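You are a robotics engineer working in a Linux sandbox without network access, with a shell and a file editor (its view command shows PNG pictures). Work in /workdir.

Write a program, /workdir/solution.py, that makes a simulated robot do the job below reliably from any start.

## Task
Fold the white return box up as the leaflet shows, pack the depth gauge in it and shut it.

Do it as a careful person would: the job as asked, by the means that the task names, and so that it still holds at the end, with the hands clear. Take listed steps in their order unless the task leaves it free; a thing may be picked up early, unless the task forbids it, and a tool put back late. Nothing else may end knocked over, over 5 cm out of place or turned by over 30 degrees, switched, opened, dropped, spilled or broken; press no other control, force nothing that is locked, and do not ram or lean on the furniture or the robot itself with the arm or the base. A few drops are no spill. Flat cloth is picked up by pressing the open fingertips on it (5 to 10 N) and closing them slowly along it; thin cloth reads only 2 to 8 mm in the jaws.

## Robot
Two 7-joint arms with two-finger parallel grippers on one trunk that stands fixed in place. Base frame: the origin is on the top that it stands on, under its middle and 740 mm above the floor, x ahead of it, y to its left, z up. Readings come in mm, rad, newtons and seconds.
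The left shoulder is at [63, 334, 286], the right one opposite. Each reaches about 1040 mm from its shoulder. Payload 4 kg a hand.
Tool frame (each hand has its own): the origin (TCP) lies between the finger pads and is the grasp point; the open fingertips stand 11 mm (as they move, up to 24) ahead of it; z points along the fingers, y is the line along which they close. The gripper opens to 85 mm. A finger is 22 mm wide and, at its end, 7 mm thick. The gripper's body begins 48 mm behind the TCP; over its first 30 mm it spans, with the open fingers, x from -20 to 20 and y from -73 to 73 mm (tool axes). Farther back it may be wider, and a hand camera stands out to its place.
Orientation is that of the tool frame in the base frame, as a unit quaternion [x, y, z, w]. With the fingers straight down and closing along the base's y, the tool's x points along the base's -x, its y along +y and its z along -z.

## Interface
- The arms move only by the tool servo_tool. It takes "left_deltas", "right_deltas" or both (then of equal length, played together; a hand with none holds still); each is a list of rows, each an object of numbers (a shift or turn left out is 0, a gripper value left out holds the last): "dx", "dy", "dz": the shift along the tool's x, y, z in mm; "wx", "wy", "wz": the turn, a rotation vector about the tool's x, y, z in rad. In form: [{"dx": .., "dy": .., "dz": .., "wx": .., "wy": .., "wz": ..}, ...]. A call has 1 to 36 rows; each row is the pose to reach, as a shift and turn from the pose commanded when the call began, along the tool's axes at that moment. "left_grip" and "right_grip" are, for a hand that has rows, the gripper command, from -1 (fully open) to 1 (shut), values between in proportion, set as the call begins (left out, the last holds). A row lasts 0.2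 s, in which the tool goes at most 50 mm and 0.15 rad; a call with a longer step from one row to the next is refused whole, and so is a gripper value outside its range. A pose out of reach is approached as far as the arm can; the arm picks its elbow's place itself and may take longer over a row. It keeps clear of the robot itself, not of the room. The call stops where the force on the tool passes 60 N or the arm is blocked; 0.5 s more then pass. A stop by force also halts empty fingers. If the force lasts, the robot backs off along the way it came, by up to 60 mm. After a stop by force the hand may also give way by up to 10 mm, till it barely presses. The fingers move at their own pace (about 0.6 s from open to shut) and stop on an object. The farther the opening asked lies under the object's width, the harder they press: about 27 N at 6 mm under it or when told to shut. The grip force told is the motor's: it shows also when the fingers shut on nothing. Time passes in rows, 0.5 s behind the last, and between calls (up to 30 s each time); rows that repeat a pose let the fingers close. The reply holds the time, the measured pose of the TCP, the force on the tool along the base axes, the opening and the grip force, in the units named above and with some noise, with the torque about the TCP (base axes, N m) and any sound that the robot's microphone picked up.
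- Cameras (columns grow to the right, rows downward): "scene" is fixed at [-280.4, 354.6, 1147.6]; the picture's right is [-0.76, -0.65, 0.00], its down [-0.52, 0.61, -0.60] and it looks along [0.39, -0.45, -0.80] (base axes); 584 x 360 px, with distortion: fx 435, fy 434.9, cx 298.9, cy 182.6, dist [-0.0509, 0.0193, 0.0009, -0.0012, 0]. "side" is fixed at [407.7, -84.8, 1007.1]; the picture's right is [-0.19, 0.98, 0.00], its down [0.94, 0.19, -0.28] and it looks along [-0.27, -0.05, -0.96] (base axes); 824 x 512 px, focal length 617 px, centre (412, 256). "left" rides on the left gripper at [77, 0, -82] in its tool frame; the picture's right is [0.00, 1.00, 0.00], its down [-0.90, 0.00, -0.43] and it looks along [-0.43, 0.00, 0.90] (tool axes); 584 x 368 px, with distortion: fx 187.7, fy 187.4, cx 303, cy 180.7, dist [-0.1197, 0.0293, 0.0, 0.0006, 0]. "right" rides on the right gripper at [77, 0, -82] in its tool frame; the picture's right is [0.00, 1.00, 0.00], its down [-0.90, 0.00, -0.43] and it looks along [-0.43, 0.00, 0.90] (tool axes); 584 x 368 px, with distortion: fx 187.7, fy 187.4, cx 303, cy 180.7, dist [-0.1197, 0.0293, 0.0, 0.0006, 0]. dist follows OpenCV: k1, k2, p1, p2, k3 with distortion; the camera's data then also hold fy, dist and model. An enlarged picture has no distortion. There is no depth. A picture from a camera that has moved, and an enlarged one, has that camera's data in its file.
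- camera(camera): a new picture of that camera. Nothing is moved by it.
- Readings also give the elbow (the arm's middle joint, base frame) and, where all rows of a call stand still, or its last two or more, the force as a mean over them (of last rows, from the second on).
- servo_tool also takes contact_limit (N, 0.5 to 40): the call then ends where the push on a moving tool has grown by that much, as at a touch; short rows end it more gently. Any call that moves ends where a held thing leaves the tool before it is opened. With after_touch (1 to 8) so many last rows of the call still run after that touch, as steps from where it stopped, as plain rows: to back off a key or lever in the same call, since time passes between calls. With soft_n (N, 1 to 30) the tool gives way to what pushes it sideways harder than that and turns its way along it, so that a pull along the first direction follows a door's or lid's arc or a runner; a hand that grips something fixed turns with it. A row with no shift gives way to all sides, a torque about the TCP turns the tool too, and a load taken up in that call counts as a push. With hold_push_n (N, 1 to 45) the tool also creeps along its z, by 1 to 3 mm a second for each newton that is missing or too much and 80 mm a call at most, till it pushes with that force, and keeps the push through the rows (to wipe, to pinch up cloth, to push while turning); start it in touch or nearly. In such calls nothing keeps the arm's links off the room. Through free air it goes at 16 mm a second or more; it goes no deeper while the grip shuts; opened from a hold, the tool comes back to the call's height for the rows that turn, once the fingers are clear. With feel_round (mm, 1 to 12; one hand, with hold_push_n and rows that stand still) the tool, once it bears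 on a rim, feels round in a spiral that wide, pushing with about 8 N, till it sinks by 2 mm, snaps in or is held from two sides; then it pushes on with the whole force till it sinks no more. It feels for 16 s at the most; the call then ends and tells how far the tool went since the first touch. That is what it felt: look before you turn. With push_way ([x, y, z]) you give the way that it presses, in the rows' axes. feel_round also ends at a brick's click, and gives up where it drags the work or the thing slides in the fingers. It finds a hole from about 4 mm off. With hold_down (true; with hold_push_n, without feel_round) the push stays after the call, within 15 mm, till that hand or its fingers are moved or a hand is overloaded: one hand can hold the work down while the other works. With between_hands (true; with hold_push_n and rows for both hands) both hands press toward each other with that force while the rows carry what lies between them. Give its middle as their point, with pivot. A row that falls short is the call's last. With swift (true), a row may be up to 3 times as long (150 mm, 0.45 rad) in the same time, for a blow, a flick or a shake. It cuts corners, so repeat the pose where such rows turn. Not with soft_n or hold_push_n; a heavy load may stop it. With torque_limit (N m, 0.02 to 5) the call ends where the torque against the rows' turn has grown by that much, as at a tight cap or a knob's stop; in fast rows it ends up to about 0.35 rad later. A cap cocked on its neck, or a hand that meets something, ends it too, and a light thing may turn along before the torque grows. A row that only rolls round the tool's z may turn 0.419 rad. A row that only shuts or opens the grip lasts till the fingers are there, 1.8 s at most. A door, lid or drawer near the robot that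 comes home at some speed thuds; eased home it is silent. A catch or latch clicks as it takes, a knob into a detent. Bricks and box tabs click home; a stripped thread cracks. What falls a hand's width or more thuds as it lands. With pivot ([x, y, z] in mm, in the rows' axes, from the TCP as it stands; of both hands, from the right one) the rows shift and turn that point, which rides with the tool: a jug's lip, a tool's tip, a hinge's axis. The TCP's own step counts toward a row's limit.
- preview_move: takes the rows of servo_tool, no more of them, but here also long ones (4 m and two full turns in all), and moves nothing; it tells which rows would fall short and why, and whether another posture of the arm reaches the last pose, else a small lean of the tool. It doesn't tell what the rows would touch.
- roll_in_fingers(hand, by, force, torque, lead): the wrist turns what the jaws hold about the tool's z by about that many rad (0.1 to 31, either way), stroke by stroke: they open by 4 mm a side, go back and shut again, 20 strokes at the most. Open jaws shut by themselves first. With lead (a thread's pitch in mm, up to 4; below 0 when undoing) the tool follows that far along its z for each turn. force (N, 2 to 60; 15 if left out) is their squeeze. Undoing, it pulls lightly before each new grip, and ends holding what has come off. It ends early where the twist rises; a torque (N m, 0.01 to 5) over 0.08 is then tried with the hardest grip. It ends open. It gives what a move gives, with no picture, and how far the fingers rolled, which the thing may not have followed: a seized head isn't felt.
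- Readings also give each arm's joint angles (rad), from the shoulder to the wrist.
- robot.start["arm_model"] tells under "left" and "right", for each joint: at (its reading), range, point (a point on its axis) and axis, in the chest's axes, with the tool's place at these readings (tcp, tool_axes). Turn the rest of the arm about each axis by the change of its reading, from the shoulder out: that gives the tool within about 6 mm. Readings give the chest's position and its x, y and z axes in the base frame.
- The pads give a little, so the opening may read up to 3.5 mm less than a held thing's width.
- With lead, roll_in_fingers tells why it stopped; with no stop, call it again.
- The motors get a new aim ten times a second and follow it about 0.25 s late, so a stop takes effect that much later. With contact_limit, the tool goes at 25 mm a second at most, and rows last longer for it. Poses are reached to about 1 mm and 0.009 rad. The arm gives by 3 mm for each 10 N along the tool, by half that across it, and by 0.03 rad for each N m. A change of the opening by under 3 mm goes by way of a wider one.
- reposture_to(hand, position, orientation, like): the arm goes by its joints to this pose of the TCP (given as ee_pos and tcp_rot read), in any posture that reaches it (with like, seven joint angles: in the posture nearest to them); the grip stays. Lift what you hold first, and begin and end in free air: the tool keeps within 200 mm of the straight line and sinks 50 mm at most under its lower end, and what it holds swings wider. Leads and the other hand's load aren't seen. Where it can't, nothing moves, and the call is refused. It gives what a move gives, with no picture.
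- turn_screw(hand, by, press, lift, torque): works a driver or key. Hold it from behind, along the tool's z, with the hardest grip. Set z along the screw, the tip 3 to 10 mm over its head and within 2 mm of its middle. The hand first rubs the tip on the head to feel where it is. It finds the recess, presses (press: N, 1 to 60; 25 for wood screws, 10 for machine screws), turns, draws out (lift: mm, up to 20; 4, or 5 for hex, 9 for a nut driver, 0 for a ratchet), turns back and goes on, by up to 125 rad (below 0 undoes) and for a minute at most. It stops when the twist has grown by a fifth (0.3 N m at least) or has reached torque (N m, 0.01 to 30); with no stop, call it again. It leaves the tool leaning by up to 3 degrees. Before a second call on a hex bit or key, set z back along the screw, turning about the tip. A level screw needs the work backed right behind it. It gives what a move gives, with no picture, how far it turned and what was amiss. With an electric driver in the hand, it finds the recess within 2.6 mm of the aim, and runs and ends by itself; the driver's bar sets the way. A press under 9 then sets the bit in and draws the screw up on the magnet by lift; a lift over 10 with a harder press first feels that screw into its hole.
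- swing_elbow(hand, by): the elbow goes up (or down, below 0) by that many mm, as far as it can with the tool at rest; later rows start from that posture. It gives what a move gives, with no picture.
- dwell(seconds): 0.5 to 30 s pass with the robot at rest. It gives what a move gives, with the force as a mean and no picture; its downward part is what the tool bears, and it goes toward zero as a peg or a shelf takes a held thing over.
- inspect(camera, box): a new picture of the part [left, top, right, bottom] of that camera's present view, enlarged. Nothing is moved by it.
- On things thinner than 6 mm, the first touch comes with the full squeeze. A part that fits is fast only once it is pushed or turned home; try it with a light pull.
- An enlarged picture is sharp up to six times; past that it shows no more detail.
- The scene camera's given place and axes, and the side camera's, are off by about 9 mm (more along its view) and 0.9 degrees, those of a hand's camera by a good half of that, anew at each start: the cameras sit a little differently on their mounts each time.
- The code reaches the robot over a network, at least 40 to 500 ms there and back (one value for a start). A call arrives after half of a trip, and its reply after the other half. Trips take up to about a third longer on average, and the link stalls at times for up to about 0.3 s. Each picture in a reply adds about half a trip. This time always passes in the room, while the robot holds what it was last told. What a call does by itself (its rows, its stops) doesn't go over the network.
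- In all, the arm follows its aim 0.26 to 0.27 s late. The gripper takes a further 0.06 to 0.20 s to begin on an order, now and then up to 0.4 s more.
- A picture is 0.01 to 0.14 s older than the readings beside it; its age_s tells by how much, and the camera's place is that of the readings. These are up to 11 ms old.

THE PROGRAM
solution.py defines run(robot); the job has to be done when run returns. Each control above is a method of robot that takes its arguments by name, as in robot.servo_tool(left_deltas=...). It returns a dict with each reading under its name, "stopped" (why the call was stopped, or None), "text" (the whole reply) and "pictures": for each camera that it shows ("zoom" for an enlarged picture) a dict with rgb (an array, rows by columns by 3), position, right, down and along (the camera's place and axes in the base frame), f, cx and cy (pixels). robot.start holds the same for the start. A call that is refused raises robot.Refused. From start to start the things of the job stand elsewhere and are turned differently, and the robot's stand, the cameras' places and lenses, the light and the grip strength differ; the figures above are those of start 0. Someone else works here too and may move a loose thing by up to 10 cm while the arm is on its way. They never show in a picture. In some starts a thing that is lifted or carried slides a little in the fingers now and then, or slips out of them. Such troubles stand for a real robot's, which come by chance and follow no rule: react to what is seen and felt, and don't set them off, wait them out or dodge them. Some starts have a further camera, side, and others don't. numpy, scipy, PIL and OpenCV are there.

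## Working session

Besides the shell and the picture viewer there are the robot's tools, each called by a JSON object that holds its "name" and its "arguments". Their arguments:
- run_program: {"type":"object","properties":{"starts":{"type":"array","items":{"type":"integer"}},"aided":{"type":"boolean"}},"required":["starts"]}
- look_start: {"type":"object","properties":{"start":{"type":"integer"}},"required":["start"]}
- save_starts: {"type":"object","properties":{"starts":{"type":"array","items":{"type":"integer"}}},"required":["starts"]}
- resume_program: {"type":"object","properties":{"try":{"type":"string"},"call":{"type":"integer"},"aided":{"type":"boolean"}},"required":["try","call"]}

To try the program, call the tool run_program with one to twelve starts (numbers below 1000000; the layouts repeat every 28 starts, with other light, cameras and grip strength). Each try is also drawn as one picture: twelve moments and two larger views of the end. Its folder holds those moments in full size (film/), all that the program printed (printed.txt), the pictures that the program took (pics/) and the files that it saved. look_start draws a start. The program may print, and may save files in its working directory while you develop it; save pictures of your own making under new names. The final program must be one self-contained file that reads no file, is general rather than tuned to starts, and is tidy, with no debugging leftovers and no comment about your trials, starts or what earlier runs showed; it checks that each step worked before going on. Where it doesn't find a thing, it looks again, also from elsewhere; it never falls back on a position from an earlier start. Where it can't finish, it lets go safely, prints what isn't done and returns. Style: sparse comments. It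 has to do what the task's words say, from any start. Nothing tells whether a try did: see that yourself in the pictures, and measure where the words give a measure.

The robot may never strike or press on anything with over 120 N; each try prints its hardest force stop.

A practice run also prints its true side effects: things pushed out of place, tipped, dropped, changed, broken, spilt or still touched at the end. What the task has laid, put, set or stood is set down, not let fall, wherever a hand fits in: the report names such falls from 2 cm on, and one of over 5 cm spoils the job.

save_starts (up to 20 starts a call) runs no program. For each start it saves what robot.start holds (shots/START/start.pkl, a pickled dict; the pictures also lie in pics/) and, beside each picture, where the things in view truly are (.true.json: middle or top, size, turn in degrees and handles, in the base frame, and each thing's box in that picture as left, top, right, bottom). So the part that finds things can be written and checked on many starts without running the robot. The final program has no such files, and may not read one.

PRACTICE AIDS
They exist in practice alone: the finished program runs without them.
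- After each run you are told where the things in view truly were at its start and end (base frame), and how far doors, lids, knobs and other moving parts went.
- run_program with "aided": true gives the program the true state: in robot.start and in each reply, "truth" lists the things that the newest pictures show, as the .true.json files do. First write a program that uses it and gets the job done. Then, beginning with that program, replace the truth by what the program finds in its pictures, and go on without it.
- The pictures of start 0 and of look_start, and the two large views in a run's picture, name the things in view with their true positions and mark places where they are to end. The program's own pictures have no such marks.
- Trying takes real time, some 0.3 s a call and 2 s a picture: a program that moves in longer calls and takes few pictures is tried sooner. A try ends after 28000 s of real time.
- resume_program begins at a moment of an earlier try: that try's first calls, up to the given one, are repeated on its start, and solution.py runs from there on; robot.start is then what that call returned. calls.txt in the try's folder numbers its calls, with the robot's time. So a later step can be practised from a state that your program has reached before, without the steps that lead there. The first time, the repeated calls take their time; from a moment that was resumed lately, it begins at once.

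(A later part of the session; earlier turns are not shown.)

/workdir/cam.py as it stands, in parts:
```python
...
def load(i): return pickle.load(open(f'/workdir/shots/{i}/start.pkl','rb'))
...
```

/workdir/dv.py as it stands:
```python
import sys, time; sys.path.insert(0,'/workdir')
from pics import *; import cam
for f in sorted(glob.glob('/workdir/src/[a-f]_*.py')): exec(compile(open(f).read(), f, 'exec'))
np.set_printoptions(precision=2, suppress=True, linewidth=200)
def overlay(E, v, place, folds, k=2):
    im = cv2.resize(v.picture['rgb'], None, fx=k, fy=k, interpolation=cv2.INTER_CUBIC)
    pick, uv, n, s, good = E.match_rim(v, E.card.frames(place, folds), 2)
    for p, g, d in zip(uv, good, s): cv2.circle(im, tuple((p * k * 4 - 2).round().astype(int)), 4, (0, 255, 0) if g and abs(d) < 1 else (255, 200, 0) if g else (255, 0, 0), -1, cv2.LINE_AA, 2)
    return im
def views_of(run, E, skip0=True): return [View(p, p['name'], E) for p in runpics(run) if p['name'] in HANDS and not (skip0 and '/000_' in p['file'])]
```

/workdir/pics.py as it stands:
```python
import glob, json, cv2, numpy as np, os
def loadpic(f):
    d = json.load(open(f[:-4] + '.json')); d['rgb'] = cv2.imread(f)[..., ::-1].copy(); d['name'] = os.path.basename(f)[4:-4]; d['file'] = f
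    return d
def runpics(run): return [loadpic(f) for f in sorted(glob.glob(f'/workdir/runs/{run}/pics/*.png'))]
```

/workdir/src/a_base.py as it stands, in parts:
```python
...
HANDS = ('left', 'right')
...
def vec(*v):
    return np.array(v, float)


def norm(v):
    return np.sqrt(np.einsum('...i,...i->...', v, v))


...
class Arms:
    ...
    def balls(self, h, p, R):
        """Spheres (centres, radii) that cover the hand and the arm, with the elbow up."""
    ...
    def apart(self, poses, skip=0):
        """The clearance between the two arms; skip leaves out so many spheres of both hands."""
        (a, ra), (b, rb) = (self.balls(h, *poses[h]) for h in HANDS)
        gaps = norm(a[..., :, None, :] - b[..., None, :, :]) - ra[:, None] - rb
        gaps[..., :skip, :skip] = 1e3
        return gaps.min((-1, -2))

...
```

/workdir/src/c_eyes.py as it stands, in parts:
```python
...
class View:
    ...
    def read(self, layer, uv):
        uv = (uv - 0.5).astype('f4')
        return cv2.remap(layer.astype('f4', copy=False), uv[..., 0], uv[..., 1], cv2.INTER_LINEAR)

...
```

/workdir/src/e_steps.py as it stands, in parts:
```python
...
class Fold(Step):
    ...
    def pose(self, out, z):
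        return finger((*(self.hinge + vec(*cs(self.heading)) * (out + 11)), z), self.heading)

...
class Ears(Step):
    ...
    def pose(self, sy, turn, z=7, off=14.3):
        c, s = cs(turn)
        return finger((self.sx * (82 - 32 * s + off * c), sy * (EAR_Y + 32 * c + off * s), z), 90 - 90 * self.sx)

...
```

View /tmp/oo.png

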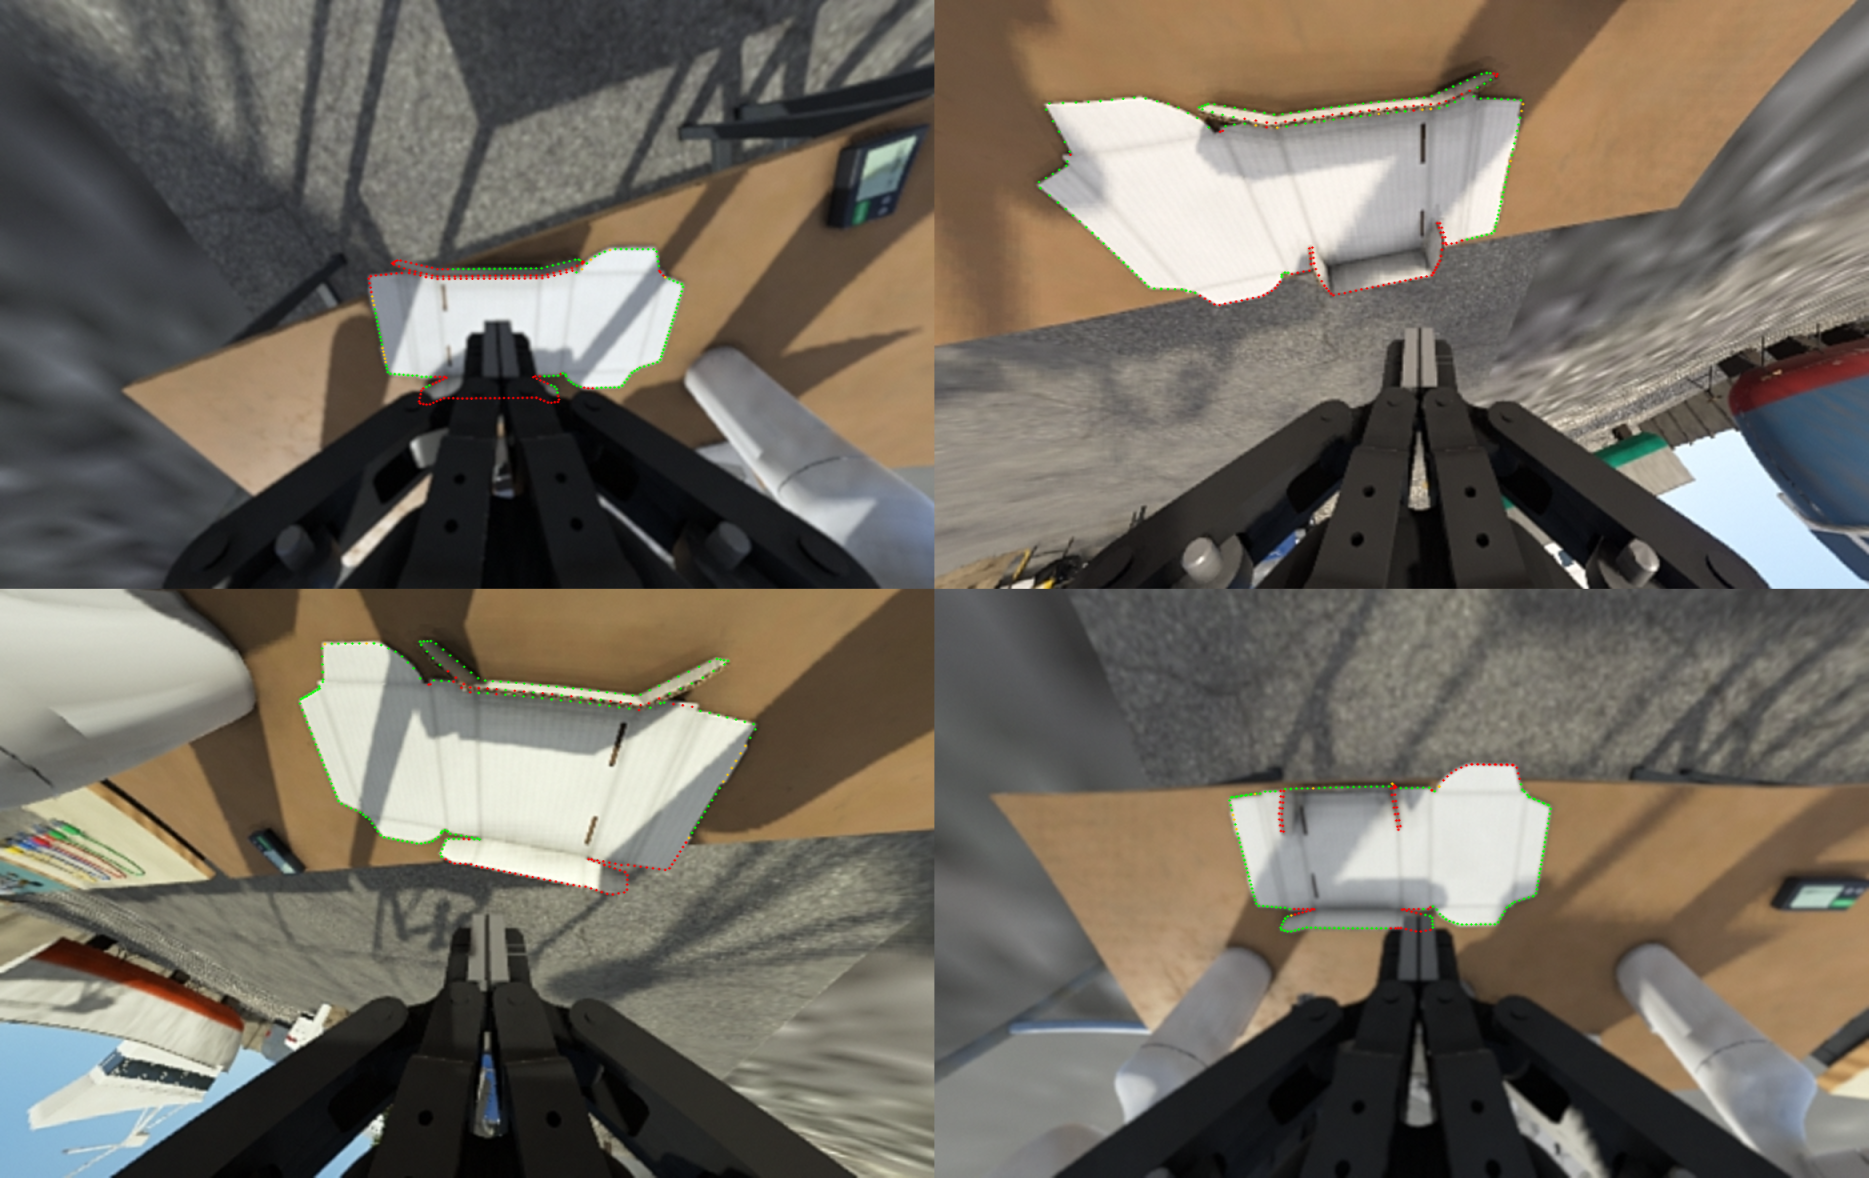

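```bash
cd /workdir; for s in 18 22 15 27 0; do echo == $s; grep -vE "^ +L[0-9]+" runs/072_start$s/printed.txt | cut -c1-230 ; done
```

```text
== 18
  gauge 240,80,228 -> 250,300,270
   stop row 3 (left hand): the held thing left the tool 0,-1,5 -0,0,1 slide rise
  > 247,-149,143 off -33,-29,-37
   stop row 3 (left hand): the held thing left the tool 1,-2,3 -0,-0,-0 slide rise
  > 275,-129,171 off -5,-9,-9
   elbow l 50 -> 45 1.0s
0 RIGHT SIDE t193 275,-129,171 l0 r18
   elbow l 58 -> 58 0.9s
1 LEFT SIDE t239 278,-129,171 l2 r15
1 LEFT SIDE t306 276,-129,171 l2 r17
2 LEFT EARS t340 276,-129,171 l2 r17
3 RIGHT EARS t390 275,-129,171 l2 r12
   elbow r 49 -> 47 1.1s
   REACH ['left hand out of reach, approached as far as the arm can: row 8 (row 8: the arm would meet the other arm; short by 14.0 mm and 0.0 rad)']
right ears: a pose was out of reach
   REACH ['left hand out of reach, approached as far as the arm can: row 1 (row 1: the arm would meet the other arm; short by 25.0 mm and 0.0 rad)']
   REACH ['left hand out of reach, approached as far as the arm can: row 3 (row 3: the arm would meet the other arm; short by 20.0 mm and 0.0 rad)']
4 TOP t450 275,-129,171 l1 r16
4 TOP t518 275,-130,172 l1 r18
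5 FRONT WALL t567 275,-133,172 l1 r17
6 INNER WALL t616 274,-132,172 l1 r12
   elbow l 250 -> 53 3.6s
   stop row 7 (left hand): the held thing left the tool 0,-1,2 -0,-0,3 do act
   heard click, click
  > 141,-62,270 off 
7 LEFT WING t742 141,-62,270 l1 r26
8 RIGHT WING t782 141,-64,271 r3 r25
9 FLAP t820 141,-62,270 l2 r23
   elbow r 54 -> 48 1.0s
  > 277,-61,190 off 
10 LID OFF THE TABLE t932 277,-61,190 r5 r26
11 BACK WALL t967 278,-62,191 r5 r25
12 DEPTH GAUGE t1012 278,-62,191 l0 r26
  gauge 253,300,270 -> 277,-57,191
13 WINGS t1065 279,-63,191 r3 r18
   REACH ['right hand out of reach, approached as far as the arm can: row 3 (row 3: joint 1, 7 at its end (1 is at the shoulder); short by 4.0 mm and 0.0 rad)']
wings: a pose was out of reach
   elbow r 313 -> 45 2.6s
   elbow l 47 -> 47 0.0s
  > 261,57,170 off 
13 WINGS t1159 261,57,170 l1 r15
   REACH ['right hand out of reach, approached as far as the arm can: row 1']
   elbow r 272 -> 272 1.3s
   stop row 4 (right hand): the arm was blocked -0,-0,0 -0,-0,0 press lower
wings: stopped in row 4 (right hand): the arm was blocked; the commanded pose is now the measured one
   REACH ['right hand out of reach, approached as far as the arm can: row 1 (row 1: joint 1 at its end (1 is at the shoulder); short by 29.0 mm and 0.0 rad)']
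   REACH ['right hand out of reach, approached as far as the arm can: row 1 (row 1: joint 1 at its end (1 is at the shoulder); short by 29.0 mm and 0.0 rad)']
   REACH ['right hand out of reach, approached as far as the arm can: row 1 (row 1: joint 1 at its end (1 is at the shoulder); short by 30.0 mm and 0.0 rad)']
   REACH ['right hand out of reach, approached as far as the arm can: row 1 (row 1: joint 1 at its end (1 is at the shoulder); short by 38.0 mm and 0.0 rad)']
   REACH ['right hand out of reach, approached as far as the arm can: row 1']
   elbow r 281 -> 281 1.0s
   REACH ['right hand out of reach, approached as far as the arm can: row 1 (row 1: joint 1 at its end (1 is at the shoulder); short by 44.0 mm and 0.0 rad)']
   REACH ['right hand out of reach, approached as far as the arm can: row 1 (row 1: joint 1 at its end (1 is at the shoulder); short by 37.0 mm and 0.0 rad)']
   REACH ['right hand out of reach, approached as far as the arm can: row 1 (row 1: joint 1 at its end (1 is at the shoulder); short by 41.0 mm and 0.0 rad)']
  > 276,80,100 off 
13 WINGS t1233 276,80,100 l1 r14
  > 279,80,100 off 
13 WINGS t1352 279,80,100 l1 r16
wings: a wing stands on the wall
   stop row 6 (left hand): the held thing left the tool -0,1,2 1,-0,0 let_go rise
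Stopped: dev abort. Not done: wings, flap and lid.
real 3064 cpu 378 elbows 17 [123.5  64.9   1.7]
== 22
  > 154,-127,139 off -46,-27,19
  > 201,-95,134 off -19,-15,4
  > 212,-87,132 off -8,-7,2
0 LEFT SIDE t145 212,-87,132 r3 r14
   elbow l 69 -> 59 1.2s
   stop row 5 (right hand): the force on the tool changed by as much as was asked; the  1,1,-0 -0,-1,1 carry_gauge set_down
  gauge 153,142,320 -> 200,-550,270
1 RIGHT SIDE t255 212,-87,133 l0 r5
  > 201,101,160 off 
  > 141,161,180 off 
2 LEFT EARS t366 141,161,180 r4 r11
  > 202,84,-120 off 
  > 159,-139,-10 off 
  > 139,-161,0 off 
3 RIGHT EARS t510 139,-161,0 l2 r12
   elbow r 156 -> 54 2.1s
  gauge 203,-547,270 -> 200,200,360
  > 223,-281,0 off 
  > 239,-457,-10 off 
4 TOP t676 239,-457,-10 r3 r15
5 FRONT WALL t724 240,-460,-9 r3 r15
  > 243,-258,-10 off 
  > 202,-182,-61 off 
  > 202,-218,-160 off 
6 INNER WALL t872 202,-218,-160 l4 r29
   stop row 6 (left hand): the held thing left the tool -1,1,4 1,-1,5 do act
   heard click, click
  > 99,-158,-90 off 
7 LEFT WING t966 99,-158,-90 l1 r21
  > 158,-156,-60 off 
  > 122,-160,-40 off 
8 RIGHT WING t1064 122,-160,-40 r3 r27
  > 221,-156,-0 off 
9 FLAP t1146 221,-156,-0 l1 r22
  > 198,-160,-110 off 
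   elbow l 62 -> 54 2.0s
  > 200,-160,-150 off 
10 LID OFF THE TABLE t1255 200,-160,-150 r5 r18
   elbow l 118 -> 78 1.4s
11 BACK WALL t1291 200,-159,-150 r3 r11
12 DEPTH GAUGE t1337 202,-160,-149 l0 r29
  gauge 203,197,0 -> 196,-155,30
  > 200,-37,-60 off 
13 WINGS t1428 200,-37,-60 l0 r5
  > 195,-42,-59 off 
13 WINGS t1527 195,-42,-59 l0 r5
14 FLAP AND LID t1580 180,-43,-49 l2 r-27
   REACH ['right hand out of reach, approached as far as the arm can: row 2 (row 2: joint 4 at its end (1 is at the shoulder); short by 7.0 mm and 0.0 rad)']
flap and lid: a pose was out of reach
14 FLAP AND LID t1622 180,-43,-49 l2 r-28
   elbow r 288 -> 52 2.2s
   REACH ['right hand out of reach, approached as far as the arm can: row 3 (row 3: the arm would meet the other arm; short by 7.0 mm and 0.0 rad)']
flap and lid: a pose was out of reach
14 FLAP AND LID t1645 180,-43,-49 l2 r-27
   elbow r 235 -> 229 2.7s
   REACH ['right hand out of reach, approached as far as the arm can: row 2 (row 2: the arm would meet the other arm; short by 4.0 mm and 0.0 rad)']
flap and lid: a pose was out of reach
14 FLAP AND LID t1667 179,-44,-49 l2 r-28
   elbow r 290 -> 62 2.1s
   REACH ['right hand out of reach, approached as far as the arm can: row 3 (row 3: the arm would meet the other arm; short by 6.0 mm and 0.0 rad)']
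flap and lid: a pose was out of reach
Stopped: dev abort. Not done: flap and lid.
real 3306 cpu 338 elbows 20 [110.8  50.6   1.7]
== 15
   elbow r 256 -> 113 2.2s
0 LEFT SIDE t55 88,-167,-183 l2 r12
  > 199,-41,-260 off 
1 RIGHT SIDE t133 199,-41,-260 l1 r7
   stop row 4 (right hand): the force on the tool changed by as much as was asked; the  0,-0,-0 1,0,1 carry_gauge set_down
  gauge 61,169,70 -> 50,-600,-180
  > 140,-159,-360 off 
2 RIGHT EARS t292 140,-159,-360 l2 r12
   elbow r 141 -> 60 2.1s
  > 163,5,-270 off 
  > 142,162,-180 off 
3 LEFT EARS t419 142,162,-180 r4 r11
   stop row 13 (left hand): the arm was blocked (hand on the other arm) 3,-4,-2 0,0,2 prepare travel
   elbow r 121 -> 54 1.9s
   elbow r 45 -> 45 0.0s
   elbow r 87 -> 62 1.4s
   REACH ['right hand out of reach, approached as far as the arm can: row 8 (row 8: the arm would meet the other arm; short by 7.0 mm and 0.0 rad)']
left ears: a pose was out of reach
   REACH ['right hand out of reach, approached as far as the arm can: row 13 (row 13: the arm would meet the other arm; short by 8.0 mm and 0.087 rad)']
crease of the top: a pose was out of reach
4 TOP t511 106,174,116 r3 r8
5 FRONT WALL t570 105,171,115 r3 r10
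   stop row 4 (left hand): the arm was blocked (arm near the other arm) -1,-0,4 -1,-1,0 act prise
front wall: stopped in row 4 (left hand): the arm was blocked (arm near the other arm); the commanded pose is now the measured one
5 FRONT WALL t606 105,171,115 r3 r10
   elbow r 83 -> 59 1.5s
   elbow r 72 -> 72 1.0s
  > 119,137,80 off 
6 INNER WALL t711 119,137,80 r7 r15
6 INNER WALL t778 117,137,80 r7 r15
6 INNER WALL t849 118,136,80 r7 r15
   elbow r 87 -> 65 1.4s
6 INNER WALL t914 118,135,80 r7 r14
   stop row 9 (right hand): the held thing left the tool -0,-0,5 1,0,0 do act
Stopped: dev abort. Not done: inner wall, crease of the left wing, crease of the right wing, crease of the flap, lid off the table, back wall, depth gauge, wings, flap and lid.
real 2023 cpu 184 elbows 19 [98.3 43.5  1.8]
== 27
   stop row 5 (right hand): the force on the tool changed by as much as was asked; the  0,-0,-0 -1,-2,1 carry_gauge set_down
  gauge 240,244,24 -> 300,-500,-180
  > 261,33,61 off 1,-67,41
  > 263,106,31 off -17,-14,21
   elbow r 48 -> 48 0.9s
0 RIGHT SIDE t206 263,106,31 l0 r18
  > 259,-38,160 off 
1 LEFT SIDE t283 259,-38,160 l2 r20
1 LEFT SIDE t338 258,-37,160 l2 r20
2 LEFT EARS t379 258,-37,160 l2 r18
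   stop row 7 (right hand): the force on the tool passed its limit at 66 N (the reading 0,-1,-4 -2,1,5 slide rise
  > 277,-22,42 off 
   stop row 2 (left hand): the arm was blocked (forearm on the other arm) 8,-7,-0 -8,5,1 slide travel
   elbow l 72 -> 76 0.8s
  > 276,39,10 off 
3 RIGHT EARS t481 276,39,10 r4 r16
   elbow l 115 -> 52 1.7s
   stop row 4 (left hand): the arm was blocked (arm near the other arm) -0,1,2 0,-0,-0 act lower
right ears: stopped in row 4 (left hand): the arm was blocked (arm near the other arm); the commanded pose is now the measured one
3 RIGHT EARS t525 277,40,10 r4 r18
4 TOP t563 276,40,10 r5 r24
4 TOP t628 276,41,9 r5 r26
5 FRONT WALL t675 275,42,9 r5 r27
6 INNER WALL t722 275,44,9 r8 r22
   stop row 7 (right hand): the held thing left the tool -0,2,4 -0,-0,0 do act
   heard click, click
7 LEFT WING t782 275,43,9 r3 r22
8 RIGHT WING t843 277,44,9 l1 r23
  > 260,41,-120 off 
  > 280,-20,-170 off 
9 FLAP t949 280,-20,-170 r3 r22
10 LID OFF THE TABLE t993 280,-18,-170 r5 r27
11 BACK WALL t1033 280,-18,-170 r5 r28
12 DEPTH GAUGE t1078 280,-18,-170 r0 r30
   elbow r 70 -> 54 1.1s
  gauge 294,-497,180 -> 279,-14,190
13 WINGS t1133 278,-19,-170 r3 r10
14 FLAP AND LID t1182 272,-7,-179 r5 r20
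The box is folded, packed and shut.
real 2534 cpu 259 elbows 14 [83.1 38.9  1.5]
== 0
   stop row 5 (right hand): the force on the tool changed by as much as was asked; the  0,0,1 -1,-1,-0 carry_gauge set_down
  gauge 168,64,216 -> 250,-500,90
  > 298,-44,47 off -22,-44,47
   elbow l 264 -> 55 3.1s
0 RIGHT SIDE t177 298,-43,47 r5 r18
   elbow r 52 -> 50 1.2s
   REACH ['right hand out of reach, approached as far as the arm can: row 28 (row 28: the arm would meet the other arm; short by 8.0 mm and 0.105 rad)']
   REACH ['right hand out of reach, approached as far as the arm can: row 2 (row 2: the arm would meet the other arm; short by 33.0 mm and 0.0 rad)']
   REACH ['right hand out of reach, approached as far as the arm can: row 1 (row 1: the arm would meet the other arm; short by 23.0 mm and 0.0 rad)']
   REACH ['right hand out of reach, approached as far as the arm can: row 1 (row 1: the arm would meet the other arm; short by 30.0 mm and 0.0 rad)']
left side: a pose was out of reach
   REACH ['right hand out of reach, approached as far as the arm can: row 1 (row 1: the arm would meet the other arm; short by 31.0 mm and 0.0 rad)']
   REACH ['right hand out of reach, approached as far as the arm can: row 1 (row 1: the arm would meet the other arm; short by 30.0 mm and 0.0 rad)']
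   REACH ['right hand out of reach, approached as far as the arm can: row 1 (row 1: the arm would meet the other arm; short by 30.0 mm and 0.0 rad)']
1 LEFT SIDE t292 299,-37,156 l0 r27
   REACH ['right hand out of reach, approached as far as the arm can: row 1 (row 1: the arm would meet the other arm; short by 40.0 mm and 0.0 rad)']
   elbow r 75 -> 75 1.2s
   REACH ['right hand out of reach, approached as far as the arm can: row 1 (row 1: the arm would meet the other arm; short by 40.0 mm and 0.0 rad)']
   REACH ['left hand out of reach, approached as far as the arm can: row 1 (row 1: the arm would meet the other arm; short by 9.0 mm and 0.0 rad)', 'right hand out of reach, approached as far as the arm can: row 1 (row 1: the arm 
   REACH ['left hand out of reach, approached as far as the arm can: row 1 (row 1: the arm would meet the other arm; short by 22.0 mm and 0.0 rad)', 'right hand out of reach, approached as far as the arm can: row 1 (row 1: the arm
1 LEFT SIDE t363 296,-36,156 l0 r30
2 LEFT EARS t411 296,-36,156 l0 r30
2 LEFT EARS t466 296,-36,156 l0 r30
3 RIGHT EARS t516 296,-36,156 l0 r6
4 TOP t578 296,-36,156 l1 r8
5 FRONT WALL t656 295,-38,156 l1 r7
  > 296,-162,30 off 
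   elbow l 77 -> 47 1.6s
  > 297,-200,10 off 
6 INNER WALL t784 297,-200,10 r6 r20
   stop row 4 (right hand): the held thing left the tool 0,-1,2 0,-1,1 do act
   heard click, click
7 LEFT WING t851 299,-201,10 l0 r27
8 RIGHT WING t914 301,-201,10 l2 r29
   REACH ['left hand out of reach, approached as far as the arm can: row 2 (row 2: the arm would meet the other arm; short by 37.0 mm and 0.0 rad)']
   REACH ['left hand out of reach, approached as far as the arm can: row 1']
   elbow l 121 -> 120 1.1s
9 FLAP t987 301,-201,10 l1 r21
10 LID OFF THE TABLE t1053 302,-204,11 l3 r17
11 BACK WALL t1092 302,-203,10 l0 r10
   elbow l 104 -> 46 2.0s
12 DEPTH GAUGE t1136 303,-203,11 r0 r24
  gauge 250,-485,90 -> 303,-211,191
  > 321,-138,100 off 
13 WINGS t1228 321,-138,100 l1 r26
   stop row 6 (left hand): the held thing left the tool -1,2,0 0,-2,1 do act
13 WINGS t1291 340,-130,89 l1 r4
wings: a wing stands on the wall
  > 317,-137,99 off 
13 WINGS t1454 317,-137,99 l1 r21
   elbow l 78 -> 73 1.3s
wings: a wing stands on the wall
   REACH ['right hand out of reach, approached as far as the arm can: row 7 (row 7: joint 4 at its end (1 is at the shoulder); short by 6.0 mm and 0.0 rad)']
wings: a pose was out of reach
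Stopped: dev abort. Not done: wings, flap and lid.
real 3212 cpu 369 elbows 16 [103.4  46.3   1.9]
```

```bash
cd /workdir; cat > e13.py <<'EOF'
"""Clearance between the arms at logged moments, with model elbows and with true ones."""
exec(open('/workdir/dv.py').read())
import pickle
class Rb: pass
for run in sys.argv[1:]:
    M = pickle.load(open(f'runs/{run}/moves.pkl', 'rb')); r = Rb(); r.start = cam.load(int(run.split('start')[1]) % 28); A = Arms(r); last = None
    for i, m in enumerate(M):
        if 'left_ee_pos' not in m or m['by'][-1] == 'look': continue
        A.state = m; P = {h: A.pose(h) for h in HANDS}; model = A.apart(P, skip=8); B = {}
        for h in HANDS:
            c, rr = A.balls(h, *P[h]); w, e, S = c[8], vec(*m[h + '_elbow']), A.shoulder[h]
            d = norm(c[12] - e)
            c = np.r_[c[:9], [w + (e - w) * t for t in (.25, .5, .75, 1)], [e + (S - e) * t for t in (.25, .5, .75, 1)]]; B[h] = c, d
        g = norm(B['left'][0][:, None] - B['right'][0]) - rr[:, None] - rr; g2 = g.copy(); g[:8, :8] = 1e3
        if g.min() < 12 or 'other arm' in (m['stopped'] or ''):
            key = (m['by'][-1], round(g.min() / 6))
            if key != last: print(run[-7:], i, 't%.0f' % m['time'], m['by'][-2:], 'model %.0f true %.0f' % (model, g.min()), np.unravel_index(g.argmin(), g.shape)[0], np.unravel_index(g.argmin(), g.shape)[1], 'hands %.0f' % g2[:8, :8].min(), 'drift %.0f %.0f' % (B['left'][1], B['right'][1]), (m['stopped'] or '')[11:80])
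            last = key
EOF
python3 e13.py 072_start0 072_start15 072_start18 072_start27 072_start22 | cut -c1-190; python3 - <<'EOF'
import pickle
M = pickle.load(open('/workdir/runs/072_start0/moves.pkl','rb')); print(M[40].keys())
EOF
```

```text
_start0 64 t200 ['prepare', 'travel'] model 18 true -2 8 13 hands 82 drift 31 33 
_start0 83 t242 ['let_go', 'rise'] model 20 true 3 8 13 hands 85 drift 33 28 
_start0 86 t268 ['slide', 'travel'] model 40 true -1 8 13 hands 53 drift 33 84 
_start0 90 t274 ['slide', 'lower'] model 2 true -20 8 13 hands 69 drift 33 33 
_start0 91 t276 ['slide', 'lower'] model -3 true -28 8 13 hands 69 drift 33 37 
_start0 92 t277 ['arrange', 'slide'] model -3 true -27 8 13 hands 69 drift 33 36 
_start0 95 t287 ['slide', 'rise'] model -23 true -23 5 8 hands -22 drift 33 75 
_start0 105 t301 ['prepare', 'travel'] model -22 true -22 5 8 hands -22 drift 33 75 
_start0 106 t302 ['travel', 'lift_elbow'] model -22 true -22 5 8 hands -22 drift 33 75 
_start0 107 t304 ['prepare', 'travel'] model -22 true -22 5 8 hands -22 drift 33 75 
_start0 108 t305 ['travel', 'home'] model -25 true -25 5 8 hands -19 drift 33 75 
_start0 326 t878 ['press', 'lower'] model 38 true 2 8 13 hands 115 drift 38 49 
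_start0 327 t880 ['press', 'lower'] model 38 true 5 8 13 hands 122 drift 44 46 
_start0 328 t882 ['prepare', 'press'] model 38 true 2 8 13 hands 124 drift 44 50 
start15 156 t426 ['prepare', 'travel'] model 12 true 12 6 8 hands 10 drift 46 123 row 13 (left hand): the arm was blocked (hand on the other arm); the 
start15 158 t429 ['travel', 'lift_elbow'] model 12 true 12 6 8 hands 10 drift 28 54 
start15 184 t507 ['arrange', 'slide'] model -17 true -17 5 8 hands 4 drift 21 128 
start15 227 t603 ['act', 'prise'] model 98 true 42 11 12 hands 76 drift 50 62 row 4 (left hand): the arm was blocked (arm near the other arm); the 
start18 152 t388 ['do', 'act'] model 34 true 10 12 11 hands 91 drift 18 10 
start18 175 t444 ['do', 'act'] model 8 true -13 8 14 hands 30 drift 48 51 
start18 176 t445 ['let_go', 'rise'] model 10 true -9 8 14 hands 26 drift 50 50 
start27 111 t301 ['prepare', 'travel'] model 18 true -19 13 8 hands 82 drift 62 21 
start27 112 t303 ['travel', 'lift_elbow'] model 18 true -0 13 8 hands 82 drift 30 21 
start27 173 t438 ['slide', 'lower'] model 0 true -9 13 8 hands 72 drift 14 23 
start27 174 t440 ['slide', 'lower'] model -5 true -11 13 8 hands 70 drift 11 23 
start27 175 t442 ['arrange', 'slide'] model -5 true -13 13 8 hands 70 drift 13 22 
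start27 176 t449 ['arrange', 'slide'] model -35 true 6 9 5 hands -21 drift 86 22 
start27 178 t452 ['slide', 'rise'] model -37 true -6 10 9 hands -42 drift 81 24 row 7 (right hand): the force on the tool passed its limit at 66 N (t
start27 179 t454 ['slide', 'rise'] model -39 true -9 10 9 hands -44 drift 75 21 
start27 182 t456 ['slide', 'travel'] model -34 true -6 10 9 hands -41 drift 72 22 row 2 (left hand): the arm was blocked (forearm on the other arm); th
start27 183 t457 ['travel', 'lift_elbow'] model -30 true -1 10 9 hands -41 drift 76 22 
start27 213 t523 ['act', 'lower'] model 104 true 54 11 11 hands 44 drift 59 28 row 4 (left hand): the arm was blocked (arm near the other arm); the 
start22 368 t904 ['do', 'act'] model 43 true 7 8 14 hands 18 drift 35 113 
start22 370 t906 ['do', 'act'] model 45 true 10 8 14 hands 19 drift 34 118 row 6 (left hand): the held thing left the tool; the commanded pose i
dict_keys(['stopped', 'taken', 'by'])
```

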